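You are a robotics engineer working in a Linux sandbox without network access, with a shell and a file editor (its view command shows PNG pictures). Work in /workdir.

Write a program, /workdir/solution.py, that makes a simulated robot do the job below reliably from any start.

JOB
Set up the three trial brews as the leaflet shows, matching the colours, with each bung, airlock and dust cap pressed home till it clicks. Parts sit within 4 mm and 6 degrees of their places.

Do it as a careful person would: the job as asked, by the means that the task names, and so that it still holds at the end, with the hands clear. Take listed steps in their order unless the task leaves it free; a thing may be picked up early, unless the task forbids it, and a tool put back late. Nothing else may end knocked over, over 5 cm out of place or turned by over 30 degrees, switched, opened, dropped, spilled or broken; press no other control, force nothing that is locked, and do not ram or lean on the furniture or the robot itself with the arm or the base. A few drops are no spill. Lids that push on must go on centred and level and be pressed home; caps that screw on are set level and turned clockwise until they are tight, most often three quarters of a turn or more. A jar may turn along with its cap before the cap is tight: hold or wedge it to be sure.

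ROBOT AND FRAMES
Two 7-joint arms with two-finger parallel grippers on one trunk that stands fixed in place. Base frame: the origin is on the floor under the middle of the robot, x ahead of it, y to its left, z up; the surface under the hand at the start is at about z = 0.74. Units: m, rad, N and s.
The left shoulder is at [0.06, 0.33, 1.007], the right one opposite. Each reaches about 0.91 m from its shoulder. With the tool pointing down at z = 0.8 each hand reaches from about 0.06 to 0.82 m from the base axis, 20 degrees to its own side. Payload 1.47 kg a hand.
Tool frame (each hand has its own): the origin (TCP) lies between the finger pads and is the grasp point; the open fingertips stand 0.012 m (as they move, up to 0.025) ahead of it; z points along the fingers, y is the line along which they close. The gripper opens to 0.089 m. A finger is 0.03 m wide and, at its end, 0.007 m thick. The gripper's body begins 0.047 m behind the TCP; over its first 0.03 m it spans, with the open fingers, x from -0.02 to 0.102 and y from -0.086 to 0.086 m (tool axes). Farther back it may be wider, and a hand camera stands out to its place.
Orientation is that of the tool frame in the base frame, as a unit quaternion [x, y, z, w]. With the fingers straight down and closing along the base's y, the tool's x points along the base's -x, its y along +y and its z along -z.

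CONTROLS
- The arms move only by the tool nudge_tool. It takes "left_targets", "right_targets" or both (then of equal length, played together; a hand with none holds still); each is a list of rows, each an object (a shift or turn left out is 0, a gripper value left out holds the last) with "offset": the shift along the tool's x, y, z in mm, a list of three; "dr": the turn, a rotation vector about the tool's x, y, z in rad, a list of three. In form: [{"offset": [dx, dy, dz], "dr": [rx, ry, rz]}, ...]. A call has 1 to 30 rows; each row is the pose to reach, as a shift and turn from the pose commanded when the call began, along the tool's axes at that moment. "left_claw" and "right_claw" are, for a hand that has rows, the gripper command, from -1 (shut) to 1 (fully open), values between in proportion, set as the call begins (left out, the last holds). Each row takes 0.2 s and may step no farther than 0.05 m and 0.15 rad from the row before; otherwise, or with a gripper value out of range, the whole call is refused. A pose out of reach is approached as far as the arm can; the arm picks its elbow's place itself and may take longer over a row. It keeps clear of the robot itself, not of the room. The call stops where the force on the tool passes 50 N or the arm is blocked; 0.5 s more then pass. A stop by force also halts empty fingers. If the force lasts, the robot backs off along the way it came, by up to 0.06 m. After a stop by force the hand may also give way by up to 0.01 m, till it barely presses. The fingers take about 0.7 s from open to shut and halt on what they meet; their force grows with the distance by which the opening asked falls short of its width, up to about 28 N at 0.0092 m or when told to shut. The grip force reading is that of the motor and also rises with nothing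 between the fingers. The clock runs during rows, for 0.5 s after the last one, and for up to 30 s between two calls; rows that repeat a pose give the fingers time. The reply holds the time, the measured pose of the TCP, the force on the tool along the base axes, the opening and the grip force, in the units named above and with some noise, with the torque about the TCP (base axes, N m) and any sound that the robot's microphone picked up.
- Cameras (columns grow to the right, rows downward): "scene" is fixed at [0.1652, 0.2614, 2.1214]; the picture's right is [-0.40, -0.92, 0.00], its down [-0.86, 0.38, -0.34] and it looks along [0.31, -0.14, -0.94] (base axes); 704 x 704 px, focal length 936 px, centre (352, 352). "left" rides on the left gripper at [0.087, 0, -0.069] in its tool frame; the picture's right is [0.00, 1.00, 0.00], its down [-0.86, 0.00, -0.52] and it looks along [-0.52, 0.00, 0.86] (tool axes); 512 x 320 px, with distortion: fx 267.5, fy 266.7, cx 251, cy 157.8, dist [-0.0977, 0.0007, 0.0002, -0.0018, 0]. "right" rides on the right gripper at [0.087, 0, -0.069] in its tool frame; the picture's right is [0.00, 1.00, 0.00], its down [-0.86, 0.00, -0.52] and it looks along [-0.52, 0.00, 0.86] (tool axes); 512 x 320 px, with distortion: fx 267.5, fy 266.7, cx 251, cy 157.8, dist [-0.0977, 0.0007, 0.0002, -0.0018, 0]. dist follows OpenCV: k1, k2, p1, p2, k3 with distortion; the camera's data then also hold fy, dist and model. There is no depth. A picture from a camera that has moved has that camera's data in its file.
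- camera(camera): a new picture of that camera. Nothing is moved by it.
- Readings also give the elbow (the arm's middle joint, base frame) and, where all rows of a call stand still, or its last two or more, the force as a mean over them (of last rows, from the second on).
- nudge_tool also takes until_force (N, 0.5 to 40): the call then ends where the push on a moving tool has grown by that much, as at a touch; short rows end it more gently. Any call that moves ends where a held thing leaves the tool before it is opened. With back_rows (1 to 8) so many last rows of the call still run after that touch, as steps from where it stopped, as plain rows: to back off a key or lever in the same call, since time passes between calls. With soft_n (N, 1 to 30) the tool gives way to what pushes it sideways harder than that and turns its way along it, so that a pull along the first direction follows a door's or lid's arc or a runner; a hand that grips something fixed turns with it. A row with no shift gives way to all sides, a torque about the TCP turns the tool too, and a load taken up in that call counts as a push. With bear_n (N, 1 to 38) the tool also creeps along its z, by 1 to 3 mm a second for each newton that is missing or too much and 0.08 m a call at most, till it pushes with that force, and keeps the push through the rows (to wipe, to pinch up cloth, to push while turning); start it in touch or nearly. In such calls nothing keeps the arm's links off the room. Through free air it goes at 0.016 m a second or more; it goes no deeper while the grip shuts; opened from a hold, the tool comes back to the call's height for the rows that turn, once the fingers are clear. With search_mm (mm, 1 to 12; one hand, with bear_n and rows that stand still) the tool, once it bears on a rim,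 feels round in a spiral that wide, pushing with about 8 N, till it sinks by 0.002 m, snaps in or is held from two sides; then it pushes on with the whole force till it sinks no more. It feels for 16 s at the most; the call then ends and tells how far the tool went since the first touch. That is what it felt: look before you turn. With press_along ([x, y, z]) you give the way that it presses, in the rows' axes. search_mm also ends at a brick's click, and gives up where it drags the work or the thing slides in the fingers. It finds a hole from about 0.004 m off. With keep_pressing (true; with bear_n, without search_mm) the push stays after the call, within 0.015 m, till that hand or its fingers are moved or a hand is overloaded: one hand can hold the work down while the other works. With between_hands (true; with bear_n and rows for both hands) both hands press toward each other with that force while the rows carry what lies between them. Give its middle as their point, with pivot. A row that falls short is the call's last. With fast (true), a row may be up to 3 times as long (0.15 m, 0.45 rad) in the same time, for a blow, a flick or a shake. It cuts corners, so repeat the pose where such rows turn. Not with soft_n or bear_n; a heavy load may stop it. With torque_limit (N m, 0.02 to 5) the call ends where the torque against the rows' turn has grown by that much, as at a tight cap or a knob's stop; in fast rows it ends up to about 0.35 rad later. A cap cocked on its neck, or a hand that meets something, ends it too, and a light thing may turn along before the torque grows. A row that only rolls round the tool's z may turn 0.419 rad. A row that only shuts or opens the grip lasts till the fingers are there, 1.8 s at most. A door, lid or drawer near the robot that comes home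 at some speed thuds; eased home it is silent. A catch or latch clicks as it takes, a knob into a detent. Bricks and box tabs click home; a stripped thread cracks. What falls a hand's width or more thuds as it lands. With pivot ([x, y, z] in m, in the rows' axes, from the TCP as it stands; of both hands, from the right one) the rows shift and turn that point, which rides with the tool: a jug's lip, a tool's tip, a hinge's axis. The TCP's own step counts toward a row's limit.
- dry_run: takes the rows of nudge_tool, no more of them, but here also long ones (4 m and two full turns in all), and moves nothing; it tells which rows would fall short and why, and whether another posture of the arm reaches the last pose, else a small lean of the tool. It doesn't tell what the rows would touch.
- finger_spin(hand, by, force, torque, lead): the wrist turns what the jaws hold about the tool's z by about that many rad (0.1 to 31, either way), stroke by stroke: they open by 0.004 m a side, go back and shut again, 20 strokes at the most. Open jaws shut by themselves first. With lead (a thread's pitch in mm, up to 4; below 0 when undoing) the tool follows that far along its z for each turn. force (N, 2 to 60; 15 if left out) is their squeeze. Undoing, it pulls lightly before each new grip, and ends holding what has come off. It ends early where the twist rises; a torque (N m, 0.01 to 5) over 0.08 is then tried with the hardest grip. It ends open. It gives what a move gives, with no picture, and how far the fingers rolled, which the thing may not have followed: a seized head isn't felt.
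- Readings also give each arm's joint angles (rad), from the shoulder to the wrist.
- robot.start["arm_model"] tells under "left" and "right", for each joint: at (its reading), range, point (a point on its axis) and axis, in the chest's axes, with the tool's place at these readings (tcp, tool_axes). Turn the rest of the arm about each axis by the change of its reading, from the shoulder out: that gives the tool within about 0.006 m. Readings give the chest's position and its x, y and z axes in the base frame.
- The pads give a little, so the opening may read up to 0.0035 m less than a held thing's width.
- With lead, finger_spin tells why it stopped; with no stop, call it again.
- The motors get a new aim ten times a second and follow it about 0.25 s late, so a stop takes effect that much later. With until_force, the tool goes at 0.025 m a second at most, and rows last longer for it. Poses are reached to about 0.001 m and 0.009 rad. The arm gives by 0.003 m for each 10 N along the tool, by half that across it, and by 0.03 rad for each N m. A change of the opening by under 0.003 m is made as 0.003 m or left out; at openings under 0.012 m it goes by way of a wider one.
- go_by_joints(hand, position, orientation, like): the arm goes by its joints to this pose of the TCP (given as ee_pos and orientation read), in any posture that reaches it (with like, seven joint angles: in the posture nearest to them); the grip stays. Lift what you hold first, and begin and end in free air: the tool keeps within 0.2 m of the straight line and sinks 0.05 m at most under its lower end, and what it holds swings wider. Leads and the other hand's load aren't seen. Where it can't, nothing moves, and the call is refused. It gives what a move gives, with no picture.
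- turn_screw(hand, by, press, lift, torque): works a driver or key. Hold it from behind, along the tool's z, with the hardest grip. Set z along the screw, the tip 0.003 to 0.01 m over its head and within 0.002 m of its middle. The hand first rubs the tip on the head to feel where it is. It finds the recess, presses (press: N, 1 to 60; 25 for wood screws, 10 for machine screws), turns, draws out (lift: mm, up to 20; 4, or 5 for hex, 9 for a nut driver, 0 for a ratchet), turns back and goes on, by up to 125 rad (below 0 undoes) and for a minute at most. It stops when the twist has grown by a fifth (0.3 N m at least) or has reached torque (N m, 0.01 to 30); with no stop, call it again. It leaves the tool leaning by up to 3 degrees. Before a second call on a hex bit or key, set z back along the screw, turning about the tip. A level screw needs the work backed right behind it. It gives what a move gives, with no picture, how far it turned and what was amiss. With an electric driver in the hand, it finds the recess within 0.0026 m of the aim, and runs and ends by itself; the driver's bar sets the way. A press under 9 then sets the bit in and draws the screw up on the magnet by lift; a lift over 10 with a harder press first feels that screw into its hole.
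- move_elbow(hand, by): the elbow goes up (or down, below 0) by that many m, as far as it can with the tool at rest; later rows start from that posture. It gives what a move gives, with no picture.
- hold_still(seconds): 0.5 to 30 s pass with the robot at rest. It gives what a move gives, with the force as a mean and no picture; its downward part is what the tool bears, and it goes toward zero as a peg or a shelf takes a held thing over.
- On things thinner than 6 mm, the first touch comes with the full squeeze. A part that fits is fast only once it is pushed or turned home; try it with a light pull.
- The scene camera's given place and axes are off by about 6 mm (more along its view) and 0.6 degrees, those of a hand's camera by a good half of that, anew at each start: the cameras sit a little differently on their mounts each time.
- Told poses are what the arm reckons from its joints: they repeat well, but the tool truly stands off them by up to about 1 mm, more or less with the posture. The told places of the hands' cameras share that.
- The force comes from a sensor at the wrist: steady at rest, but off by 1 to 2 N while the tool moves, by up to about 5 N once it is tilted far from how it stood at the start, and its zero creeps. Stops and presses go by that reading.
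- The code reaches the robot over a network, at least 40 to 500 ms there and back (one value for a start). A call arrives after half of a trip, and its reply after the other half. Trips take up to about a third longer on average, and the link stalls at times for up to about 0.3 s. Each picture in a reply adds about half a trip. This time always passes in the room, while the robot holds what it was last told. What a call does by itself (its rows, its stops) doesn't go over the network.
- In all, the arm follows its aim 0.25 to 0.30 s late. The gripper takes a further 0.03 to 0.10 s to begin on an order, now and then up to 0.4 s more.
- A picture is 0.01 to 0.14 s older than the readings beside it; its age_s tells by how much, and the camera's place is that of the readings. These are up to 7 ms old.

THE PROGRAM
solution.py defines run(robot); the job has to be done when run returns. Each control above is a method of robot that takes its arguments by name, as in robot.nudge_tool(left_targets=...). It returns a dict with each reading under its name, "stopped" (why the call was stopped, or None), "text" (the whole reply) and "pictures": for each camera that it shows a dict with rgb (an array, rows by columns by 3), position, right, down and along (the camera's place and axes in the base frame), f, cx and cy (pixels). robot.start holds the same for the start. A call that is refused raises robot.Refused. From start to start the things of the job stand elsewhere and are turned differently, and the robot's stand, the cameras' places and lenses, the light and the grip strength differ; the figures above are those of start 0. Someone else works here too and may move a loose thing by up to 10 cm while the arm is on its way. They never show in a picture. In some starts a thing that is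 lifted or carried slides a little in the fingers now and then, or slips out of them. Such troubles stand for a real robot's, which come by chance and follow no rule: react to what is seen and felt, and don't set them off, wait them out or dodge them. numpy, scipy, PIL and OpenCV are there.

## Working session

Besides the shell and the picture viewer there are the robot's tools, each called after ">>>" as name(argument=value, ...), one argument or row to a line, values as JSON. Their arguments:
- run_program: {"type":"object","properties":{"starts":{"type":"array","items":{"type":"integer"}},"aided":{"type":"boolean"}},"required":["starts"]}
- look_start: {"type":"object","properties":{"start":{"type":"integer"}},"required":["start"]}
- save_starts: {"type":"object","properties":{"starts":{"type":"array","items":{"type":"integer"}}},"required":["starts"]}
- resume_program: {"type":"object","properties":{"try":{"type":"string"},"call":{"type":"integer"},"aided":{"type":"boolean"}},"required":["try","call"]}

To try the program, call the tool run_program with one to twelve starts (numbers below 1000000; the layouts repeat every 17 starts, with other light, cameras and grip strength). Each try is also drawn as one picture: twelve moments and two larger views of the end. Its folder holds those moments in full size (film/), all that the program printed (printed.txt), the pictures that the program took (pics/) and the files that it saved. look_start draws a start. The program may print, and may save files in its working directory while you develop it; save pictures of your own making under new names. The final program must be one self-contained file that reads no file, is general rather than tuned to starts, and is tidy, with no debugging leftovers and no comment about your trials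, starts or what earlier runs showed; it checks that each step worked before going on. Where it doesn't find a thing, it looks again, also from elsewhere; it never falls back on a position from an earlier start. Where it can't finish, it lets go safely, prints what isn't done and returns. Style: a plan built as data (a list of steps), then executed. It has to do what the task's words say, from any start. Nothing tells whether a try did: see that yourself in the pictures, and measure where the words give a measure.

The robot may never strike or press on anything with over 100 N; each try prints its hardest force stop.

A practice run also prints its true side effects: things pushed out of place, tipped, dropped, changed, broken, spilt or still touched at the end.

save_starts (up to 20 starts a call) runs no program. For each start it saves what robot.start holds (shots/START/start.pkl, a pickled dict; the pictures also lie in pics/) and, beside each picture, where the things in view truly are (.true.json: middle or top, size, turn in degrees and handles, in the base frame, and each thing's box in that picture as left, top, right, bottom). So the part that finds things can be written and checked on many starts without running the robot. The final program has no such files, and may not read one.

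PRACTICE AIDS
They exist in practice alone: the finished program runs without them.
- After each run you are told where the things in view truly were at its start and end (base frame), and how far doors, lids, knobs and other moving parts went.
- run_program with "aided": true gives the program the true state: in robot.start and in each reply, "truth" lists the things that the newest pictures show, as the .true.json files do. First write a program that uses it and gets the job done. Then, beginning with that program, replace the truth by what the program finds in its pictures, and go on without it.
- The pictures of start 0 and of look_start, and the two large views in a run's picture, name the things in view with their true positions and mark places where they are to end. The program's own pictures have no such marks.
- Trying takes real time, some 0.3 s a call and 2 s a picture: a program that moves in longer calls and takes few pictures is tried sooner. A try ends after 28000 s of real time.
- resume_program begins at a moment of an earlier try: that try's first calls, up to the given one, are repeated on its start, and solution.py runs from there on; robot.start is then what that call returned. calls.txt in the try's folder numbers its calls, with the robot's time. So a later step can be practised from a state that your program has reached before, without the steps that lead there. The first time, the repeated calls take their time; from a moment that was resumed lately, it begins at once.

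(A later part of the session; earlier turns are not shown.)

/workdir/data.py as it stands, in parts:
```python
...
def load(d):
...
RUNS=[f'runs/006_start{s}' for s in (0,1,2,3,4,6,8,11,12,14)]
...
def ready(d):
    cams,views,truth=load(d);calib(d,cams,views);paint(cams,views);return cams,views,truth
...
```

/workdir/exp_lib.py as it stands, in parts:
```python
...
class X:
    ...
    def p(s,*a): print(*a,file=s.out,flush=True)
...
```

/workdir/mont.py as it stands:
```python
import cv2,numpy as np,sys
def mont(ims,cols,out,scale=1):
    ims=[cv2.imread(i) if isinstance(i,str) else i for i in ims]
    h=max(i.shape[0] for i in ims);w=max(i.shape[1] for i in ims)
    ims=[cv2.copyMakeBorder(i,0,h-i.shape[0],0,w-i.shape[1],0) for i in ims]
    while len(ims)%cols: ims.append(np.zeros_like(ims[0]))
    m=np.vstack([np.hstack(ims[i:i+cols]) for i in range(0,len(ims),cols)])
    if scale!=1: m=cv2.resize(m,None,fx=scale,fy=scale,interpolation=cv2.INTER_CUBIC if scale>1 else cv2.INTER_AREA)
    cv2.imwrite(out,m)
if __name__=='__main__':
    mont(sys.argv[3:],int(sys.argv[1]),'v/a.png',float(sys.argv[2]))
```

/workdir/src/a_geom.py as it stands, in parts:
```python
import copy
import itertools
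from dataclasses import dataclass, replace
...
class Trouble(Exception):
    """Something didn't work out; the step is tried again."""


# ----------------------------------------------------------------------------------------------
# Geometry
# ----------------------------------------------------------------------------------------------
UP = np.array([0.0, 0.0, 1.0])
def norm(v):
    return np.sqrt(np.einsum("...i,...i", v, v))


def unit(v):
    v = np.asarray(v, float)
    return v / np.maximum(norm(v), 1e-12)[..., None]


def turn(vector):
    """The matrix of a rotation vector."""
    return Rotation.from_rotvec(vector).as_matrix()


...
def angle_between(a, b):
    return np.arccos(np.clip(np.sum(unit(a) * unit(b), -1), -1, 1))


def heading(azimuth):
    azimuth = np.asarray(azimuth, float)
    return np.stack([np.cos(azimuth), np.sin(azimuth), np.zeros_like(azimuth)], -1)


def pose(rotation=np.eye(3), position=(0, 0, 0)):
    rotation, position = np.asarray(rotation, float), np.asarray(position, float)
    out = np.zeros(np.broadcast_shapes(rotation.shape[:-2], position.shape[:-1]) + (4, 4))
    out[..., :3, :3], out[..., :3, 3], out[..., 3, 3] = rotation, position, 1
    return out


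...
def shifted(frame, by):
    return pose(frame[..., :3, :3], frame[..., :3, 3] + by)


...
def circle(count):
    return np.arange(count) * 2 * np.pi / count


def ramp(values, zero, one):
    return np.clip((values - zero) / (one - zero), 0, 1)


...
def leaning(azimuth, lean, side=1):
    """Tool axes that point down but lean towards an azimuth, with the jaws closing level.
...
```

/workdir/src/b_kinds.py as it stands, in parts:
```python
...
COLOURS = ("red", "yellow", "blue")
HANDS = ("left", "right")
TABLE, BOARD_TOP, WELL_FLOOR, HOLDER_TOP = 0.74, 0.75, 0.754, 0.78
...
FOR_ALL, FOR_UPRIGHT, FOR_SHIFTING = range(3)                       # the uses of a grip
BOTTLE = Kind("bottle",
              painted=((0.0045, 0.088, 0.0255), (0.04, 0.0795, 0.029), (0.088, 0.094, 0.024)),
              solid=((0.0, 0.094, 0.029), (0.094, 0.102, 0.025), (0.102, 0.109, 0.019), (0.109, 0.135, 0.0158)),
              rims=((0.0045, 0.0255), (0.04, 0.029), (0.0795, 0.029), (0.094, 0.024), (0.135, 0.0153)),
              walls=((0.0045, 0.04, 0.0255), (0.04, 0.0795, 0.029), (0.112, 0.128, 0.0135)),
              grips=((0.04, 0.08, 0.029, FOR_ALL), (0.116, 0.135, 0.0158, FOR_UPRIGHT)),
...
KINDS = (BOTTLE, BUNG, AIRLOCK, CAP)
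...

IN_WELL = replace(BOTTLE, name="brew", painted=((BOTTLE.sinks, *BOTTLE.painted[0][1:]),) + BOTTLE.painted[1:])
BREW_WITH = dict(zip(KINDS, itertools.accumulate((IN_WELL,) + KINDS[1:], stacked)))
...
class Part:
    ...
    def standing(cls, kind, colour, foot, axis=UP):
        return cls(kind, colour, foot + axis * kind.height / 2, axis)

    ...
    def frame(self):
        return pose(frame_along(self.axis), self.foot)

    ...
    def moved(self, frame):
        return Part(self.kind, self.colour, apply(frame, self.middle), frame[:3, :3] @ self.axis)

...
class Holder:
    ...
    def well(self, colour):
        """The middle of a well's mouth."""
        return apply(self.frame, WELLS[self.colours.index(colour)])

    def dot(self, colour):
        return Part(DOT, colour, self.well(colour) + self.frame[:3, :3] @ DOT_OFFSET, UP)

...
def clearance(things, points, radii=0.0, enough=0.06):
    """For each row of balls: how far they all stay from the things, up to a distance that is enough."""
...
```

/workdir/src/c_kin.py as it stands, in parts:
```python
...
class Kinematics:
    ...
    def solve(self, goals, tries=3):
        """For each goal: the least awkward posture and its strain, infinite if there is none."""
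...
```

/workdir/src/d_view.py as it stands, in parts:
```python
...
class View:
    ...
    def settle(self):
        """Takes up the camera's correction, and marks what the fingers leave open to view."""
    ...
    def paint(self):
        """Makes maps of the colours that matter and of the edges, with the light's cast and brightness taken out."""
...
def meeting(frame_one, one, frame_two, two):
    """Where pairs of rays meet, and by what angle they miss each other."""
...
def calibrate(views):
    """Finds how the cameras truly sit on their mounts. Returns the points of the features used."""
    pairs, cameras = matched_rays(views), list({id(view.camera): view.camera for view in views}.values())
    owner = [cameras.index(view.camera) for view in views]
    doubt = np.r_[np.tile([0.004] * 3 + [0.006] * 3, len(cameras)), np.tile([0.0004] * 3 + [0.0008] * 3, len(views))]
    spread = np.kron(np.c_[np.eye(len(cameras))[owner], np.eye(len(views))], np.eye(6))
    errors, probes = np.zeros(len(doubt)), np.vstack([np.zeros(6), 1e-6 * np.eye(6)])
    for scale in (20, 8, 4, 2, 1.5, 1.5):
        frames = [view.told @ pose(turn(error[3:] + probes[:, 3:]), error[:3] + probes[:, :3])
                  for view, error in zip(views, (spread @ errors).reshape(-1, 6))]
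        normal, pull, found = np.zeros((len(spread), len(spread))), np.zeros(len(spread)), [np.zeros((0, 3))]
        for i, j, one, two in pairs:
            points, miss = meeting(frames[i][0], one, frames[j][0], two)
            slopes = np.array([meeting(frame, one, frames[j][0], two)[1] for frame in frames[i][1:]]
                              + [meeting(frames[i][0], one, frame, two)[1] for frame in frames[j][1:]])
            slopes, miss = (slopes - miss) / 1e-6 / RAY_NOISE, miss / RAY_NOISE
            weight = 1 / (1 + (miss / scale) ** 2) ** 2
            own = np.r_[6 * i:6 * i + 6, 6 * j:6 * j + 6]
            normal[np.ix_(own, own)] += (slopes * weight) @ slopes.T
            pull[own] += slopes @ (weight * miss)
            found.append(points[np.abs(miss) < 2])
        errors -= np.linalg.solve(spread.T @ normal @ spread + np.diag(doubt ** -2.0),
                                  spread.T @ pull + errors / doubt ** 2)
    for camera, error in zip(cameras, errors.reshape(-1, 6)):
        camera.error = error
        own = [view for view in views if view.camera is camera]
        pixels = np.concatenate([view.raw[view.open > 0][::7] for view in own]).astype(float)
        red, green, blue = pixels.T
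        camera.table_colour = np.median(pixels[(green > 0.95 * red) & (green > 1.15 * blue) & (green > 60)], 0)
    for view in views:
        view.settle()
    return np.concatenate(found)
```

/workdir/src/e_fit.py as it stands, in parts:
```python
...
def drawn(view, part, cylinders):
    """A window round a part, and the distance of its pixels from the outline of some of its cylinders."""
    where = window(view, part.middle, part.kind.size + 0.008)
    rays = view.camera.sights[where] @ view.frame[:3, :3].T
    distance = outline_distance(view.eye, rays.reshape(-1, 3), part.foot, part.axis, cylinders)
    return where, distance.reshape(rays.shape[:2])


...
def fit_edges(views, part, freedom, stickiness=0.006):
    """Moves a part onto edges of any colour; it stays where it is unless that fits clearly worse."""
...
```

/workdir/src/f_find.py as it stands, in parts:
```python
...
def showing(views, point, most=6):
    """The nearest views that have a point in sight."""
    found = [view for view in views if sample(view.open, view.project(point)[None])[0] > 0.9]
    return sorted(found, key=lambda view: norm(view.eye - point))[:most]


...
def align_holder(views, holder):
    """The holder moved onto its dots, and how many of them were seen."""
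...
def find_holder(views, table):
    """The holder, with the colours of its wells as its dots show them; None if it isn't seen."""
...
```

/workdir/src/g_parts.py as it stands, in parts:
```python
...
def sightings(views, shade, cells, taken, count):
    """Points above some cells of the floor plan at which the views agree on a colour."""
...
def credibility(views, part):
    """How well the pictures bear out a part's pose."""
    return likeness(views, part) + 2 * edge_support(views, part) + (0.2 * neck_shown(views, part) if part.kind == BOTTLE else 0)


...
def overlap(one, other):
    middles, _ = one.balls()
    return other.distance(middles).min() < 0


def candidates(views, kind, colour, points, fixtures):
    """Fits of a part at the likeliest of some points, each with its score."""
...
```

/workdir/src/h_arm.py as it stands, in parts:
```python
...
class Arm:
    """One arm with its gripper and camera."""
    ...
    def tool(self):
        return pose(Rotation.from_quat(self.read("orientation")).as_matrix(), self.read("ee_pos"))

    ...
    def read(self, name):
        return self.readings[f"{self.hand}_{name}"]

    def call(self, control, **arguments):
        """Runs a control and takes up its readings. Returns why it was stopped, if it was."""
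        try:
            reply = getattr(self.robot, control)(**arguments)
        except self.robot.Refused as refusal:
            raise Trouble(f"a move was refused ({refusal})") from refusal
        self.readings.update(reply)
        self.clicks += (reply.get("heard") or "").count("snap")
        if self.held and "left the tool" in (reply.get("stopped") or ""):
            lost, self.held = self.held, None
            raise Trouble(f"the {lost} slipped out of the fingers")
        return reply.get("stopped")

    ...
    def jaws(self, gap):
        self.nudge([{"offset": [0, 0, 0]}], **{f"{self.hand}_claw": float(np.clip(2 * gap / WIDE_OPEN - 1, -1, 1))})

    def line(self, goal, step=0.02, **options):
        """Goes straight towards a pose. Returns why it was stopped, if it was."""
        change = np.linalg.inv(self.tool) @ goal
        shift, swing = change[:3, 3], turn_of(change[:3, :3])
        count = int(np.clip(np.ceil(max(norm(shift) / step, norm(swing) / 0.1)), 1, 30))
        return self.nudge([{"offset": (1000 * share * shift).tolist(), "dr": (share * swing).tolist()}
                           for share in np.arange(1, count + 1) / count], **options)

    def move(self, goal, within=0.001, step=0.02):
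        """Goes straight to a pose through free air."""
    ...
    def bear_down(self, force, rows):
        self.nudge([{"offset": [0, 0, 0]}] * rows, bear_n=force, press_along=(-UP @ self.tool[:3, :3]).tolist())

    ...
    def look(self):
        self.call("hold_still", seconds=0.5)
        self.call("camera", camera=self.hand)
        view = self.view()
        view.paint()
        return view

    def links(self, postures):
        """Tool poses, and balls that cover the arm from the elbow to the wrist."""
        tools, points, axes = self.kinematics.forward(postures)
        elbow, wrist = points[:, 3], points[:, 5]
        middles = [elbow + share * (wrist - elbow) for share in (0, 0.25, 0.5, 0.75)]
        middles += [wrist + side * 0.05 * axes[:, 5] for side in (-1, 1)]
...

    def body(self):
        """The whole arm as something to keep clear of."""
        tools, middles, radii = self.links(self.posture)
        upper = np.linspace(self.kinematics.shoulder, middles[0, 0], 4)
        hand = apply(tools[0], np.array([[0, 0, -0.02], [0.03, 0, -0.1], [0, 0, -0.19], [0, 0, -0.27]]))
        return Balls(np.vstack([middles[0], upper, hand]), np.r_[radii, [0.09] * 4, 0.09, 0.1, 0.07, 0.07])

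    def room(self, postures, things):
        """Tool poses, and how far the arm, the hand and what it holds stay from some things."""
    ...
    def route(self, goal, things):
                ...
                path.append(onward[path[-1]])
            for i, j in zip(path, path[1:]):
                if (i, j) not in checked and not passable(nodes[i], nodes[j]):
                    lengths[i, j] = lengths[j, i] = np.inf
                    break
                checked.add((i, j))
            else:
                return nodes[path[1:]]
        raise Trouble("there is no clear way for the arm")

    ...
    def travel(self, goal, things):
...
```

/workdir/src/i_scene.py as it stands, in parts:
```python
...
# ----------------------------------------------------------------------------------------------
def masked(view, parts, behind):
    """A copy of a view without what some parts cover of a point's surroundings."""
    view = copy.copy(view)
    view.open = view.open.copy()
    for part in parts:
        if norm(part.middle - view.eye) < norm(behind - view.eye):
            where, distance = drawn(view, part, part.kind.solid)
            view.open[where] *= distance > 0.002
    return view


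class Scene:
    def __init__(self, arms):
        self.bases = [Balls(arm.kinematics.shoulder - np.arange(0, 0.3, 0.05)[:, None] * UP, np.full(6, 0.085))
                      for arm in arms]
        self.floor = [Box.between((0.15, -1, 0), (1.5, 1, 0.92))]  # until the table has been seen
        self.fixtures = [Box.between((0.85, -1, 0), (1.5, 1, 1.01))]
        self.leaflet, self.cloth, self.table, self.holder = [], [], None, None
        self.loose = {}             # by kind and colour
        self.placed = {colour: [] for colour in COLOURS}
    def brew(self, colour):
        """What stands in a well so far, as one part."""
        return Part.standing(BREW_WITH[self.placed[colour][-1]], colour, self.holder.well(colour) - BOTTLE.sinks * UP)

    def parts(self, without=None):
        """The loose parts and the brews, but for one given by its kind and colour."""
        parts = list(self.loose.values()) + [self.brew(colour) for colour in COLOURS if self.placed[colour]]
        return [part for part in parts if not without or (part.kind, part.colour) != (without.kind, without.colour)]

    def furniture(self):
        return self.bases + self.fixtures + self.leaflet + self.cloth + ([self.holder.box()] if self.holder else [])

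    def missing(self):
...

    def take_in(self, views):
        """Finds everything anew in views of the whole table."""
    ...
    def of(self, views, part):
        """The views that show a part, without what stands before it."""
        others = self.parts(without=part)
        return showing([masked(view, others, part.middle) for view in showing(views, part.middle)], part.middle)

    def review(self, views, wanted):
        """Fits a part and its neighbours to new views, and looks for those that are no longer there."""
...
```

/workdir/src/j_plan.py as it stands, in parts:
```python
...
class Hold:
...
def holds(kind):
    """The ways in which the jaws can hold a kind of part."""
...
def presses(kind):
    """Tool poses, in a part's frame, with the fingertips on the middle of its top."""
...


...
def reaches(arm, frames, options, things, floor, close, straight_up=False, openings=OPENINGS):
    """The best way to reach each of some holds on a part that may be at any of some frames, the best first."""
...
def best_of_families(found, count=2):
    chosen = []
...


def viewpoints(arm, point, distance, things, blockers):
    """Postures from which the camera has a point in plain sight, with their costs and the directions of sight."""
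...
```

```bash
cd /workdir && python3 - <<'E'
s=open('src/a_geom.py').read()
s=s.replace('''    """Something didn't work out; the step is tried again."""
''','''    """Something didn't work out; the step is tried again."""


class NoWay(Trouble):
    """A move can't be made; nothing has happened."""
''')
open('src/a_geom.py','w').write(s)
s=open('src/h_arm.py').read()
s=s.replace('raise Trouble(f"a move was refused','raise NoWay(f"a move was refused').replace('raise Trouble("there is no clear way','raise NoWay("there is no clear way')
s=s.replace('''    def body(self):
        """The whole arm as something to keep clear of."""
        tools, middles, radii = self.links(self.posture)''','''    def body(self, posture):
        """The whole arm as something to keep clear of."""
        tools, middles, radii = self.links(posture)''')
open('src/h_arm.py','w').write(s)
s=open('src/b_kinds.py').read()
s=s.replace('''IN_WELL = replace(BOTTLE, name="brew", painted=((BOTTLE.sinks, *BOTTLE.painted[0][1:]),) + BOTTLE.painted[1:])''','''IN_WELL = replace(BOTTLE, name="brew", painted=((BOTTLE.sinks, *BOTTLE.painted[0][1:]),) + BOTTLE.painted[1:],
                  rims=BOTTLE.rims[1:], walls=BOTTLE.walls[1:])''')
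open('src/b_kinds.py','w').write(s)
s=open('src/i_scene.py').read()
a=s.index("    def parts(self, without=None):");b=s.index("    def furniture(self):")
s=s[:a]+'''    def parts(self, without=None):
        """The loose parts and the brews, but for the one that a given part is or belongs to."""
        parts = list(self.loose.values()) + [self.brew(colour) for colour in COLOURS if self.placed[colour]]
        return [part for part in parts if not without or part.colour != without.colour or part.distance(without.middle) > 0]

'''+s[b:]
s=s.replace('''        return Part.standing(BREW_WITH[self.placed[colour][-1]], colour, self.holder.well(colour) - BOTTLE.sinks * UP)
''','''        return Part.standing(BREW_WITH[self.placed[colour][-1]], colour, self.seat(BOTTLE, colour).foot)

    def seat(self, kind, colour):
        """A part as it is to end."""
        return Part.standing(kind, colour, self.holder.well(colour) + (BREW_WITH[kind].height - kind.height - BOTTLE.sinks) * UP)
''')
s=s.rstrip()+'''

    def follow_holder(self, views):
        """Finds the holder again in close views."""
        holder, dots = align_holder(views, self.holder)
        holder = holder if dots >= 2 else find_holder(views, self.table) or (holder if dots else None)
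        if not holder:
            raise Trouble("the holder is not where it was")
        self.holder = holder

    def fit_brew(self, views, colour):
        """What stands in a well, as the views show it."""
        brew = self.brew(colour)
        near = self.of(views, brew)
        rocking = np.c_[np.eye(3)[:2] * brew.kind.height / 2, np.eye(3)[:2]]
        brew = fit_edges(near, brew, np.vstack([0.1 * SLIDING, 0.02 * UNTURNED[2:], 0.02 * rocking])) if near else brew
        if not near or credibility(near, brew) < CREDIBLE:
            raise Trouble(f"the {colour} bottle isn't seen in its well")
        return brew

    def free_spots(self, count):
        """Places on the table with plenty of room round them."""
        spots = FLOOR_PLAN[ndimage.binary_erosion(self.table, iterations=round(0.1 / CELL))][::7] + TABLE * UP
        scores = (clearance(self.furniture() + self.parts(), spots[:, None] + 0.015 * UP, enough=0.13)
                  + 2 * clearance(self.floor[1:], spots[:, None], enough=0.06)
                  - 0.15 * np.hypot(spots[:, 0] - 0.45, np.abs(spots[:, 1]) - 0.25))
        chosen = []
        for _ in range(count):
            chosen.append(spots[scores.argmax()])
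            scores[norm(spots - chosen[-1]) < 0.2] = -np.inf
        return chosen


'''
open('src/i_scene.py','w').write(s)
E
cat > src/k_job.py <<'E'
# ----------------------------------------------------------------------------------------------
# The job
# ----------------------------------------------------------------------------------------------
SURVEY = ((0.44, -0.13, -30, 50), (0.43, -0.34, 30, 50), (0.62, -0.24, 0, 40), (0.64, -0.32, 60, 5), (0.70, -0.45, -60, 5))
SURVEY_HEIGHT = 1.16        # of the camera; above: its x and y and the tool's azimuth and lean, for the right hand
HOPS = np.vstack([np.zeros(3), 0.002 * heading(circle(6)[[0, 3, 1, 4, 2, 5]]), 0.0038 * heading(circle(10))])
PROBE_FORCE, PRESS_FORCES = 6, (22, 38)
ENTERED = 0.0045            # how deep a part must have gone to be in, not on the rim


class Job:
    def __init__(self, robot):
        readings = dict(robot.start)
        self.arms = [Arm(robot, readings, hand) for hand in HANDS]
        self.scene = Scene(self.arms)
        self.first_views = [arm.view() for arm in self.arms]
        self.random = np.random.default_rng(0)
        self.clicked = set()

    # -- Moving about and looking

    def other(self, arm):
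        return self.arms[1 - self.arms.index(arm)]

    def things(self, arm, without=None):
        """What an arm has to keep clear of while the other is parked, apart from the floor."""
        other = self.other(arm)
        return self.scene.furniture() + self.scene.parts(without) + [other.body(other.parked)]

    def park(self, arm):
        other = self.other(arm)
        arm.travel(arm.parked, self.scene.floor + self.scene.furniture() + self.scene.parts() + [other.body(other.posture)])

    def send(self, arm, posture):
        self.park(self.other(arm))
        arm.travel(posture, self.things(arm) + self.scene.floor)

    def nearer(self, point):
        return min(self.arms, key=lambda arm: norm(arm.kinematics.shoulder - point))

    def survey(self):
        """Looks over the whole table with both hands; a second time from other places."""
        views, self.first_views = self.first_views, []
        scatter = 0 if views else np.array([0.05, 0.07, 25, 8])
        for arm, side in zip(self.arms[::-1], (1, -1)):
            for x, y, azimuth, lean in SURVEY + scatter * self.random.normal(size=np.shape(SURVEY)):
                axes = leaning(side * np.radians(azimuth), np.radians(lean))
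                postures, strain = arm.kinematics.solve(pose(axes, (x, side * y, SURVEY_HEIGHT) - axes @ arm.camera.on_tool[:3, 3])[None])
                if np.isfinite(strain[0]) and arm.room(postures, self.things(arm) + self.scene.floor)[1][0] > 0.02:
                    with contextlib.suppress(NoWay):
                        self.send(arm, postures[0])
                        views.append(arm.look())
        if self.scene.table is None:
            calibrate(views)
        self.scene.take_in(views)

    def inspect(self, arm, part, count, towards=None):
        """Close views of a part from several sides, the last from near a posture if one is given."""
        blockers = self.scene.furniture() + self.scene.parts(without=part)
        postures, costs, sights = viewpoints(arm, part.middle, 0.17 + part.kind.size, self.things(arm) + self.scene.floor, blockers)
        views = []
        while len(views) < count and np.isfinite(costs).any():
            last = towards is not None and len(views) == count - 1
            best = np.argmin(costs + (norm(postures - towards) if last else 0.3 * norm(postures - arm.posture)))
            costs[best] = np.inf
            with contextlib.suppress(NoWay):
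                self.send(arm, postures[best])
                views.append(self.look_past(arm))
                costs += 3 * ramp(angle_between(sights, sights[best]), 1.1, 0)
        if not views:
            raise Trouble(f"there is no way to look at the {part}")
        return views

    def look_past(self, arm):
        """A view without what the hand holds; from it, the place of that in the fingers is measured."""
        view = arm.look()
        if not arm.held:
            return view
        part, (x, y, z) = arm.held.moved(view.tool), view.tool[:3, :3].T
        lever = part.middle - view.tool[:3, 3] - 0.01 * z
        freedom = [np.r_[shift, 0, 0, 0] for shift in (0.003 * x, 0.0006 * y, 0.003 * z)]
        freedom += [np.r_[np.cross(swing, lever), np.cross(swing, part.axis)] for swing in (0.1 * y, 0.015 * np.cross(y, part.axis))]
        part = fit_edges([view], part, np.array(freedom))
        arm.held = part.moved(np.linalg.inv(view.tool))
        return masked(view, [part])

    def find(self, kind, colour):
        """A loose part, with fresh close views of it."""
        for _ in range(4):
            if (kind, colour) not in self.scene.loose:
                self.survey()
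            if part := self.scene.loose.get((kind, colour)):
                views = self.inspect(self.nearer(part.middle), part, 3)
                self.scene.review(views, part)
                now = self.scene.loose.get((kind, colour))
                if now and norm(now.middle - part.middle) < 0.02:
                    return now, views
        raise Trouble(f"the {colour} {kind.name} was not found")

    # -- Taking and setting down

    def choose(self, part, uses, goals, close):
        """The best way to take a part so that it can then be set down at one of some frames; None if there is none."""
        options = [hold for hold in holds(part.kind) if hold.use in uses and (hold.use != FOR_UPRIGHT or part.lean < 0.2)]
        plans = []
        for arm in self.arms:
            things = self.things(arm, without=part)
            picks = best_of_families(reaches(arm, part.frame @ SPINS, options, things, self.scene.floor, [part]))
            things = [thing for thing in things if not any(isinstance(thing, Part) and overlap(thing, near) for near in close)]
            puts = {put.hold: put for put in reaches(arm, goals, [pick.hold for pick in picks], things, self.scene.floor, close)}
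            plans += [(pick.cost + puts[pick.hold].cost - pick.hold.cost, pick, puts[pick.hold]) for pick in picks if pick.hold in puts]
        return min(plans, key=lambda plan: plan[0] + self.random.normal(0, 0.05), default=(np.inf, None, None))

    def resting_frames(self, kind):
        """Frames of a part at rest on free spots of the table."""
        parts = [Part(kind, "", np.zeros(3), axis) for lean in kind.rests
                 for axis in heading(np.pi + np.radians((0, -30, 30, -60, 60, -90, 90)) if lean else [0]) * np.sin(lean) + UP * np.cos(lean)]
        return np.concatenate([shifted(part.frame, spot - part.lowest * UP) @ SPINS
                               for spot in self.scene.free_spots(2) for part in parts])

    def take(self, part, views, reach):
        arm = reach.arm
        self.send(arm, reach.posture)
        arm.jaws(reach.opening)
        last = self.scene.of([arm.look()], part)
        now = fit_edges(self.scene.of(views, part) + last, part, 0.05 * UNTURNED)
        if last and credibility(last, now) < 0.6 * CREDIBLE:
            raise Trouble(f"the {part} is no longer where it was")
        goal = shifted(reach.tool, now.middle - part.middle)
        arm.move(shifted(goal, reach.way))
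        arm.line(goal, until_force=8)
        arrived = norm(arm.tool[:3, 3] - goal[:3, 3]) < 0.004
        inside = now.moved(np.linalg.inv(arm.tool))
        if arrived:
            arm.jaws(0)
        if not arrived or not -0.007 < arm.gap - reach.hold.width < 0.004:
            self.let_go(reach)
            raise Trouble(f"the fingers missed the {part}")
        axis = unit(inside.axis * (1, 0, 1)) if abs(inside.axis[1]) < 0.7 else unit(inside.axis * (0, 1, 0))
        arm.held = replace(inside, middle=inside.middle * (1, 0, 1), axis=axis)
        del self.scene.loose[part.kind, part.colour]
        arm.move(shifted(arm.tool, HOVER * UP), within=0.01)

    def let_go(self, reach):
        arm = reach.arm
        arm.held = None
        arm.jaws(reach.opening)
        arm.move(shifted(arm.tool, reach.way), within=0.01, step=0.04)

    def replan(self, arm, hold, goals, close):
        """The best way to set down what an arm holds, as it truly lies in the fingers."""
        things = [thing for thing in self.things(arm) if not any(isinstance(thing, Part) and overlap(thing, near) for near in close)]
        found = reaches(arm, goals, [replace(hold, tool=np.linalg.inv(arm.held.frame))], things, self.scene.floor, close)
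        if not found:
            raise Trouble(f"there is no way to set down the {arm.held}")
        return found[0]

    def set_aside(self, arm, hold, goals):
        """Lays what an arm holds on a free spot of the table."""
        reach = self.replan(arm, hold, goals, [])
        self.send(arm, reach.posture)
        arm.line(shifted(reach.tool, -0.002 * UP), until_force=4)
        part = arm.held.moved(arm.tool)
        self.scene.loose[part.kind, part.colour] = part
        self.let_go(reach)

    # -- The steps

    def place(self, kind, colour):
        """Takes a part to its seat, by way of the table if it can't be gripped as it lies."""
        for shifts in range(4):
            part, views = self.find(kind, colour)
            seat = self.scene.seat(kind, colour)
            cost, pick, put = self.choose(part, (FOR_ALL, FOR_UPRIGHT), seat.frame @ SPINS, self.beneath(seat))
            if cost > 7 + 3 * shifts:
                goals = self.resting_frames(kind)
                detour, first, _ = self.choose(part, (FOR_ALL, FOR_UPRIGHT, FOR_SHIFTING), goals, [])
                if detour + 2 < cost:
                    self.take(part, views, first)
                    self.look_past(first.arm)
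                    self.set_aside(first.arm, first.hold, goals)
                    continue
            if not pick:
                break
            self.take(part, views, pick)
            return self.insert(put)
        raise Trouble(f"there is no way to take the {colour} {kind.name}")

    def beneath(self, seat):
        return [self.scene.brew(seat.colour)] if self.scene.placed[seat.colour] else []

    def aim(self, views, kind, colour):
        """A part as it is to sit on what the views show."""
        self.scene.follow_holder(views)
        if kind == BOTTLE:
            return self.scene.seat(kind, colour)
        brew = self.scene.fit_brew(views, colour)
        return Part.standing(kind, colour, brew.top - kind.sinks * brew.axis, brew.axis)

    def insert(self, planned):
        arm, kind, colour = planned.arm, planned.arm.held.kind, planned.arm.held.colour
        seat = self.scene.seat(kind, colour)
        target = self.beneath(seat) or [self.scene.holder.dot(colour)]
        views = self.inspect(arm, target[0], 2, towards=planned.posture)
        seat = self.aim(views, kind, colour)
        reach = self.replan(arm, planned.hold, seat.frame @ SPINS, self.beneath(seat))
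        self.send(arm, reach.posture)
        views.append(self.look_past(arm))
        seat = self.aim(views, kind, colour)
        held = arm.held.moved(arm.tool)
        swing = turn(unit(np.cross(held.axis, seat.axis)) * angle_between(held.axis, seat.axis))
        seated = pose(swing @ arm.tool[:3, :3], seat.foot + swing @ (arm.tool[:3, 3] - held.foot))
        self.enter(arm, seated, kind)
        self.scene.placed[colour].append(kind)
        if kind != BOTTLE:
            self.push(arm, kind, colour)
        self.let_go(reach)

    def enter(self, arm, seated, kind):
        """Lowers a part gently into its seat. Where it lands on the rim, it is tried again close by."""
        for hop in HOPS:
            arm.move(shifted(seated, hop + (kind.sinks + 0.005) * UP), within=0.0006)
            arm.line(shifted(seated, hop - 0.003 * UP), step=0.004, until_force=PROBE_FORCE)
            if kind.sinks - (arm.tool[2, 3] - seated[2, 3]) > max(ENTERED, 0.35 * kind.sinks):
                return
            arm.line(shifted(arm.tool, 0.006 * UP))
        arm.move(shifted(seated, HOVER * UP), within=0.01)
        raise Trouble(f"the {arm.held} would not go in")

    def push(self, arm, kind, colour):
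        """Bears down, harder if need be, till there is a click."""
        before = arm.clicks
        for force in PRESS_FORCES:
            arm.bear_down(force, 16)
            if arm.clicks > before:
                return self.clicked.add((kind, colour))

    def press(self, kind, colour):
        """Presses a part home from above with the fingertips, unless it has clicked already."""
        if (kind, colour) in self.clicked:
            return
        brew = self.scene.brew(colour)
        views = self.inspect(self.nearer(brew.middle), brew, 2)
        self.scene.follow_holder(views)
        brew = self.scene.fit_brew(views, colour)
        frames = Part.standing(kind, colour, brew.top - (kind.height - 0.003) * UP).frame @ SPINS
        found = [reach for arm in self.arms for reach in reaches(arm, frames, presses(kind), self.things(arm, without=brew),
                                                                 self.scene.floor, [], openings=((0.0, 0.0),))]
        if not found:
            raise Trouble(f"there is no way to press on the {colour} {kind.name}")
        reach = min(found, key=lambda reach: reach.cost)
        self.send(reach.arm, reach.posture)
        reach.arm.jaws(PRESSING_GAP)
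        reach.arm.line(shifted(reach.tool, -0.008 * UP), until_force=PROBE_FORCE)
        self.push(reach.arm, kind, colour)
        self.let_go(reach)
        if (kind, colour) not in self.clicked:
            raise Trouble(f"the {colour} {kind.name} has not clicked")

    def recover(self):
        for arm in self.arms:
            if arm.held:
                hold = Hold(None, arm.gap + 0.002, FOR_ALL, 0, ())
                self.set_aside(arm, hold, self.resting_frames(arm.held.kind))


def run(robot):
    job = Job(robot)
    job.survey()
    for kind in KINDS:
        waiting = sorted(COLOURS, key=lambda colour: -getattr(job.scene.loose.get((kind, colour)), "lean", 0))
        for _ in range(9):
            if not waiting:
                break
            colour = waiting.pop(0)
            try:
                if kind not in job.scene.placed[colour]:
                    job.place(kind, colour)
                if kind != BOTTLE:
                    job.press(kind, colour)
            except Trouble as trouble:
                print(trouble)
                waiting.append(colour)
                job.recover()
        if waiting:
            break
    for arm in job.arms:
        job.park(arm)
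E
python3 - <<'E'
s=open('/workdir/src/a_geom.py').read()
s=s.replace("import copy\n","import contextlib\nimport copy\n")
open('/workdir/src/a_geom.py','w').write(s)
s=open('/workdir/src/i_scene.py').read()
a=s.index("def masked(");b=s.index("class Scene:")
s=s[:a]+'''def masked(view, parts):
    """A copy of a view without what some parts cover."""
    view = copy.copy(view)
    view.open = view.open.copy()
    for part in parts:
        where, distance = drawn(view, part, part.kind.solid)
        view.open[where] *= distance > 0.002
    return view


'''+s[b:]
s=s.replace('''        others = self.parts(without=part)
        return showing([masked(view, others, part.middle) for view in showing(views, part.middle)], part.middle)
''','''        others = [other for other in self.parts(without=part) if norm(other.middle - part.middle) < 0.25]
        return [masked(view, [other for other in others if norm(other.middle - view.eye) < norm(part.middle - view.eye)])
                for view in views if showing([view], part.middle) or showing([view], part.top)]
''')
open('/workdir/src/i_scene.py','w').write(s)
s=open('/workdir/src/d_view.py').read()
s=s.replace('''        view.settle()
    return np.concatenate(found)''','''        view.settle()
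        view.paint()''').replace('''"""Finds how the cameras truly sit on their mounts. Returns the points of the features used."""''','''"""Finds how the cameras truly sit on their mounts, and how they show the table's colour."""''')
s=s.replace("normal, pull, found = np.zeros((len(spread), len(spread))), np.zeros(len(spread)), [np.zeros((0, 3))]","normal, pull = np.zeros((len(spread), len(spread))), np.zeros(len(spread))")
s=s.replace("            points, miss = meeting(frames[i][0], one, frames[j][0], two)\n","            _, miss = meeting(frames[i][0], one, frames[j][0], two)\n").replace("            found.append(points[np.abs(miss) < 2])\n","")
open('/workdir/src/d_view.py','w').write(s)
E
cat > tplan.py <<'E'
exec(open('data.py').read())
class Fake:
    Refused=KeyError
def describe(r):
    if r is None: return None
    T=r.tool;return f"{r.arm.hand[0]} fam{r.hold.family} c{r.cost:.1f} lean{np.degrees(angle_between(T[:3,2],-UP)):.0f} az{np.degrees(np.arctan2(T[1,2],T[0,2])):.0f} op{r.opening*1000:.0f}"
for k in KINDS:
    t0=time.time();H=holds(k);print(k.name,len(H),[sum(h.use==u for h in H) for u in range(3)],round(time.time()-t0,1),sorted({h.family[1] for h in H if h.use==0}))
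for d in RUNS[int(sys.argv[1])::2]:
    s=int(d.split('start')[1]);f=Fake();f.start=pickle.load(open(f'shots/{s}/start.pkl','rb'))
    job=Job(f);cams,views,truth=ready(d);t0=time.time();job.scene.take_in(views);sc=job.scene
    print(d,'missing',[(k.name,c) for k,c in sc.missing()],round(time.time()-t0))
    for a in job.arms: a.readings[a.hand+'_joint angles']=a.parked
    for kind in KINDS:
        for c in sorted(COLOURS,key=lambda c:-sc.loose[kind,c].lean):
            t0=time.time();part=sc.loose[kind,c];seat=sc.seat(kind,c)
            cost,pick,put=job.choose(part,(0,1),seat.frame@SPINS,job.beneath(seat))
            vp=viewpoints(job.nearer(part.middle),part.middle,0.17+kind.size,job.things(job.nearer(part.middle))+sc.floor,sc.furniture()+sc.parts(part))
            print(f'  {str(part):16s} {np.degrees(part.lean):3.0f} {part.middle[:2].round(2)} {cost:.1f}',describe(pick),'|',describe(put),'vp',len(vp[0]),round(time.time()-t0,1),flush=True)
            if cost>7:
                t0=time.time();c2,p2,u2=job.choose(part,(0,1,2),job.resting_frames(kind),[]);print(f'        shift {c2:.1f}',describe(p2),'|',describe(u2),u2 and u2.tool[:3,3],round(time.time()-t0,1))
            del sc.loose[kind,c];sc.placed[c].append(kind)
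E
export OMP_NUM_THREADS=1; (timeout 550 python3 tplan.py 0 > o0.txt 2>&1 & timeout 550 python3 tplan.py 1 > o1.txt 2>&1; wait); cat o0.txt o1.txt
```

```text
bottle 459 [121, 252, 86] 1.8 [45, 60, 75, 90]
bung 568 [98, 0, 470] 0.7 [0, 15, 30, 45, 60, 75, 90]
airlock 868 [340, 0, 528] 2.1 [0, 15, 30, 45, 60, 75, 90]
dust cap 676 [354, 0, 322] 0.8 [0, 15, 30, 45, 60, 75, 90]
runs/006_start0 missing [('airlock', 'blue')] 20
  blue bottle       91 [0.46 0.37] 1.9 l fam(0.04, 60, 1) c1.6 lean34 az44 op74 | l fam(0.04, 60, 1) c0.6 lean60 az-30 op74 vp 291 0.5
  red bottle         0 [0.76 0.4 ] 0.4 l fam(0.116, 15, 1) c0.2 lean15 az0 op48 | l fam(0.116, 15, 1) c0.2 lean15 az-30 op48 vp 137 6.1
  yellow bottle      0 [0.72 0.25] 0.4 l fam(0.116, 15, 1) c0.2 lean15 az0 op48 | l fam(0.116, 15, 1) c0.2 lean15 az-30 op48 vp 200 6.4
  blue bung         91 [ 0.55 -0.28] 2.4 r fam(0.014, 90, -1) c1.2 lean1 az8 op46 | r fam(0.014, 90, -1) c2.3 lean90 az75 op46 vp 295 0.2
  yellow bung       91 [ 0.59 -0.12] inf None | None vp 179 0.2
        shift 1.5 r fam(0.014, 105, -1) c1.3 lean14 az89 op46 | r fam(0.014, 105, -1) c1.2 lean15 az150 op46 [ 0.4537 -0.2493  0.7724] 0.7
  red bung          67 [ 0.76 -0.13] 3.4 r fam(0.014, 60, -1) c3.0 lean15 az-35 op46 | r fam(0.014, 60, -1) c1.6 lean60 az120 op46 vp 70 0.3
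Traceback (most recent call last):
  File "/workdir/tplan.py", line 15, in <module>
    for c in sorted(COLOURS,key=lambda c:-sc.loose[kind,c].lean):
             ~~~~~~^^^^^^^^^^^^^^^^^^^^^^^^^^^^^^^^^^^^^^^^^^^^^
  File "/workdir/tplan.py", line 15, in <lambda>
    for c in sorted(COLOURS,key=lambda c:-sc.loose[kind,c].lean):
                                          ~~~~~~~~^^^^^^^^
KeyError: (Kind(name='airlock', painted=((0.0, 0.046, 0.0038), (0.02, 0.032, 0.0148), (0.045, 0.064, 0.0073)), solid=((0.0, 0.02, 0.004), (0.02, 0.072, 0.015)), rims=((0.02, 0.0148), (0.032, 0.0148), (0.064, 0.0073), (0.072, 0.0148)), walls=((0.0, 0.02, 0.0038), (0.02, 0.072, 0.0148), (0.045, 0.064, 0.0073)), grips=((0.024, 0.072, 0.015, 0), (0.0, 0.018, 0.004, 2)), rests=(1.5707963267948966,), sinks=0.02, liquid=False), 'blue')
bottle 459 [121, 252, 86] 1.8 [45, 60, 75, 90]
bung 568 [98, 0, 470] 0.7 [0, 15, 30, 45, 60, 75, 90]
airlock 868 [340, 0, 528] 1.9 [0, 15, 30, 45, 60, 75, 90]
dust cap 676 [354, 0, 322] 0.7 [0, 15, 30, 45, 60, 75, 90]
runs/006_start1 missing [] 20
  blue bottle       91 [0.6  0.59] 1.3 l fam(0.04, 75, 1) c0.7 lean16 az-96 op74 | l fam(0.04, 75, 1) c0.9 lean75 az75 op74 vp 164 0.6
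  yellow bottle     77 [0.61 0.2 ] 2.7 l fam(0.04, 90, 1) c1.4 lean20 az-140 op74 | l fam(0.04, 90, 1) c1.8 lean90 az-90 op74 vp 256 0.9
  red bottle         0 [0.7  0.48] 0.5 l fam(0.116, 30, 1) c0.3 lean30 az30 op48 | l fam(0.116, 30, 1) c0.3 lean30 az-15 op48 vp 188 8.3
  red bung           0 [ 0.59 -0.24] 1.3 l fam(0.014, 30, 1) c1.1 lean30 az-45 op46 | l fam(0.014, 30, 1) c1.0 lean30 az-15 op46 vp 303 2.6
  yellow bung        0 [ 0.58 -0.15] 1.0 l fam(0.014, 15, 1) c0.8 lean15 az-60 op46 | l fam(0.014, 15, 1) c0.8 lean15 az-15 op46 vp 292 2.4
  blue bung          0 [ 0.71 -0.17] 1.4 r fam(0.014, 15, 1) c1.2 lean15 az0 op46 | r fam(0.014, 15, 1) c1.0 lean15 az45 op46 vp 195 0.9
  red airlock      103 [ 0.58 -0.09] 1.7 r fam(0.024, 90, 1) c0.9 lean13 az-104 op46 | r fam(0.024, 90, 1) c1.5 lean90 az75 op46 vp 246 0.6
  yellow airlock    90 [ 0.68 -0.23] 4.3 r fam(0.024, 90, -1) c3.7 lean15 az-95 op46 | r fam(0.024, 90, -1) c1.4 lean90 az90 op46 vp 239 0.3
  blue airlock      87 [ 0.71 -0.33] inf None | None vp 212 0.2
        shift 1.5 r fam('ends', -1) c1.4 lean3 az107 op88 | r fam('ends', -1) c1.0 lean0 az15 op88 [ 0.45  -0.255  0.762] 1.2
  red dust cap      24 [ 0.79 -0.22] inf None | None vp 115 0.4
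        shift inf None | None None 0.3
  yellow dust cap    0 [ 0.66 -0.26] inf None | None vp 242 0.4
        shift inf None | None None 0.3
  blue dust cap      0 [ 0.65 -0.11] 1.9 r fam(0.0, 15, 1) c1.7 lean15 az-90 op52 | r fam(0.0, 15, 1) c0.9 lean15 az45 op52 vp 214 0.5
runs/006_start3 missing [('airlock', 'blue')] 19
  yellow bottle     55 [0.69 0.09] 1.1 l fam(0.04, 60, 1) c0.6 lean5 az-87 op74 | l fam(0.04, 60, 1) c0.9 lean60 az30 op74 vp 188 0.8
  red bottle         0 [0.7  0.32] 0.4 l fam(0.116, 15, 1) c0.2 lean15 az0 op48 | l fam(0.116, 15, 1) c0.2 lean15 az-30 op48 vp 175 8.4
  blue bottle        0 [0.62 0.24] 0.5 l fam(0.116, 30, 1) c0.3 lean30 az15 op48 | l fam(0.116, 30, 1) c0.3 lean30 az-45 op48 vp 255 7.1
  red bung          84 [ 0.59 -0.45] 1.7 r fam(0.014, 75, -1) c1.2 lean9 az-7 op46 | r fam(0.014, 75, -1) c1.6 lean75 az-30 op46 vp 288 0.3
  yellow bung        0 [ 0.62 -0.29] 0.9 r fam(0.014, 15, 1) c0.8 lean15 az0 op46 | r fam(0.014, 15, 1) c0.8 lean15 az15 op46 vp 253 2.5
  blue bung          0 [ 0.66 -0.4 ] 0.6 r fam(0.014, 0, 1) c0.4 lean0 az0 op46 | r fam(0.014, 0, 1) c0.4 lean0 az0 op46 vp 239 2.4
Traceback (most recent call last):
  File "/workdir/tplan.py", line 15, in <module>
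    for c in sorted(COLOURS,key=lambda c:-sc.loose[kind,c].lean):
             ~~~~~~^^^^^^^^^^^^^^^^^^^^^^^^^^^^^^^^^^^^^^^^^^^^^
  File "/workdir/tplan.py", line 15, in <lambda>
    for c in sorted(COLOURS,key=lambda c:-sc.loose[kind,c].lean):
                                          ~~~~~~~~^^^^^^^^
KeyError: (Kind(name='airlock', painted=((0.0, 0.046, 0.0038), (0.02, 0.032, 0.0148), (0.045, 0.064, 0.0073)), solid=((0.0, 0.02, 0.004), (0.02, 0.072, 0.015)), rims=((0.02, 0.0148), (0.032, 0.0148), (0.064, 0.0073), (0.072, 0.0148)), walls=((0.0, 0.02, 0.0038), (0.02, 0.072, 0.0148), (0.045, 0.064, 0.0073)), grips=((0.024, 0.072, 0.015, 0), (0.0, 0.018, 0.004, 2)), rests=(1.5707963267948966,), sinks=0.02, liquid=False), 'blue')
```

```bash
cd /workdir && cat > tscene.py <<'E'
exec(open('data.py').read())
class Fake:
    Refused=KeyError
def describe(r):
    if r is None: return None
    T=r.tool;return f"{r.arm.hand[0]} fam{r.hold.family} c{r.cost:.1f}(h{r.hold.cost:.1f}) lean{np.degrees(angle_between(T[:3,2],-UP)):.0f} az{np.degrees(np.arctan2(T[1,2],T[0,2])):.0f} op{r.opening*1000:.0f}"
def getjob(d):
    s=int(d.split('start')[1]);f=Fake();f.start=pickle.load(open(f'shots/{s}/start.pkl','rb'))
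    job=Job(f);cams,views,truth=ready(d);sc=job.scene
    import os
    fn=f'v/scene{s}.pkl'
    if os.path.exists(fn):
        P=pickle.load(open(fn,'rb'));sc.search=lambda v:None;sc.take_in(views);del sc.search
        for k,c,m,a in P: sc.loose[KINDS[k],c]=Part(KINDS[k],c,m,a)
    else:
        sc.take_in(views)
        if not sc.missing(): pickle.dump([(KINDS.index(p.kind),p.colour,p.middle,p.axis) for p in sc.loose.values()],open(fn,'wb'))
    for a in job.arms: a.readings[a.hand+'_joint angles']=a.parked
    return job,views,truth
E
cat > t2.py <<'E'
exec(open('tscene.py').read())
for d in (RUNS[0],RUNS[3]):
    job,views,truth=getjob(d);sc=job.scene
    cells = FLOOR_PLAN[np.ix_(sc.table.any(1), sc.table.any(0))]
    taken=sc.floor[1:]+sc.furniture()+[p for p in sc.parts() if p.kind.liquid]
    pts=sightings(views,'blue',cells,taken,10);print(np.array(pts));print([t['centre'] for t in truth if t['name']=='airlock'])
    for k in KINDS[1:]: print(k.name,[(round(s,2),p.middle.round(3).tolist(),round(np.degrees(p.lean))) for s,p in candidates(views,k,'blue',pts,sc.leaflet+[sc.holder.box()])])
E
python3 t2.py;  python3 mont.py 2 1.5 runs/006_start1/pics/000_right.png runs/006_start1/pics/00[4-9]_right.png 
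```

```text
[[ 0.6708 -0.1863  0.7635]
 [ 0.5478 -0.2759  0.7577]
 [ 0.4707  0.3696  0.805 ]
 [ 0.8831 -0.3531  0.805 ]
 [ 0.6898 -0.2674  0.7676]
 [ 0.6995 -0.2442  0.764 ]
 [ 0.8817 -0.195   0.7994]
 [ 0.7815 -0.0223  0.79  ]
 [ 0.4606  0.4065  0.752 ]
 [ 0.5359 -0.2316  0.7901]]
[[0.729, -0.202, 0.788], [0.844, -0.195, 0.754], [0.695, -0.258, 0.765]]
bung [(np.float64(1.25), [0.676, -0.188, 0.756], 59), (np.float64(1.32), [0.671, -0.19, 0.76], 132), (np.float64(1.15), [0.673, -0.19, 0.759], 66), (np.float64(1.27), [0.676, -0.185, 0.755], 53), (np.float64(1.44), [0.55, -0.276, 0.754], 91), (np.float64(1.25), [0.547, -0.276, 0.759], 168)]
airlock [(np.float64(1.04), [0.667, -0.188, 0.764], 48), (np.float64(1.02), [0.669, -0.185, 0.763], 45), (np.float64(0.98), [0.67, -0.191, 0.764], 44), (np.float64(0.66), [0.47, 0.378, 0.782], 126), (np.float64(0.69), [0.465, 0.377, 0.783], 140), (np.float64(0.69), [0.475, 0.376, 0.782], 180)]
dust cap [(np.float64(1.67), [0.673, -0.188, 0.756], 0), (np.float64(1.63), [0.673, -0.188, 0.756], 18), (np.float64(1.66), [0.673, -0.188, 0.757], 0), (np.float64(1.24), [0.549, -0.277, 0.751], 15), (np.float64(1.63), [0.673, -0.188, 0.755], 20), (np.float64(1.15), [0.55, -0.278, 0.755], 40)]
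[[ 0.7295 -0.2667  0.7667]
 [ 0.6637 -0.4043  0.7703]
 [ 0.7599 -0.508   0.7576]
 [ 0.9277 -0.5077  0.805 ]
 [ 0.7759 -0.4912  0.7586]
 [ 0.9244 -0.3534  0.7979]
 [ 0.6206 -0.1864  0.79  ]
 [ 1.0027 -0.5759  0.7579]]
[[0.899, -0.271, 0.754], [0.803, -0.36, 0.788], [0.769, -0.498, 0.758]]
bung [(np.float64(1.24), [0.734, -0.264, 0.757], 55), (np.float64(1.3), [0.729, -0.268, 0.762], 138), (np.float64(1.12), [0.731, -0.27, 0.76], 57), (np.float64(1.46), [0.664, -0.405, 0.763], 0), (np.float64(1.25), [0.735, -0.266, 0.757], 54), (np.float64(1.45), [0.664, -0.405, 0.763], 0)]
airlock [(np.float64(1.1), [0.663, -0.403, 0.781], 0), (np.float64(1.04), [0.727, -0.267, 0.768], 31), (np.float64(1.08), [0.726, -0.27, 0.765], 50), (np.float64(0.95), [0.657, -0.402, 0.778], 45), (np.float64(0.98), [0.728, -0.271, 0.769], 36), (np.float64(0.87), [0.669, -0.411, 0.764], 123)]
dust cap [(np.float64(1.65), [0.732, -0.267, 0.756], 0), (np.float64(1.65), [0.732, -0.268, 0.757], 0), (np.float64(1.62), [0.732, -0.268, 0.758], 0), (np.float64(1.61), [0.733, -0.268, 0.756], 31), (np.float64(1.16), [0.663, -0.405, 0.765], 54), (np.float64(1.11), [0.665, -0.407, 0.763], 66)]
```

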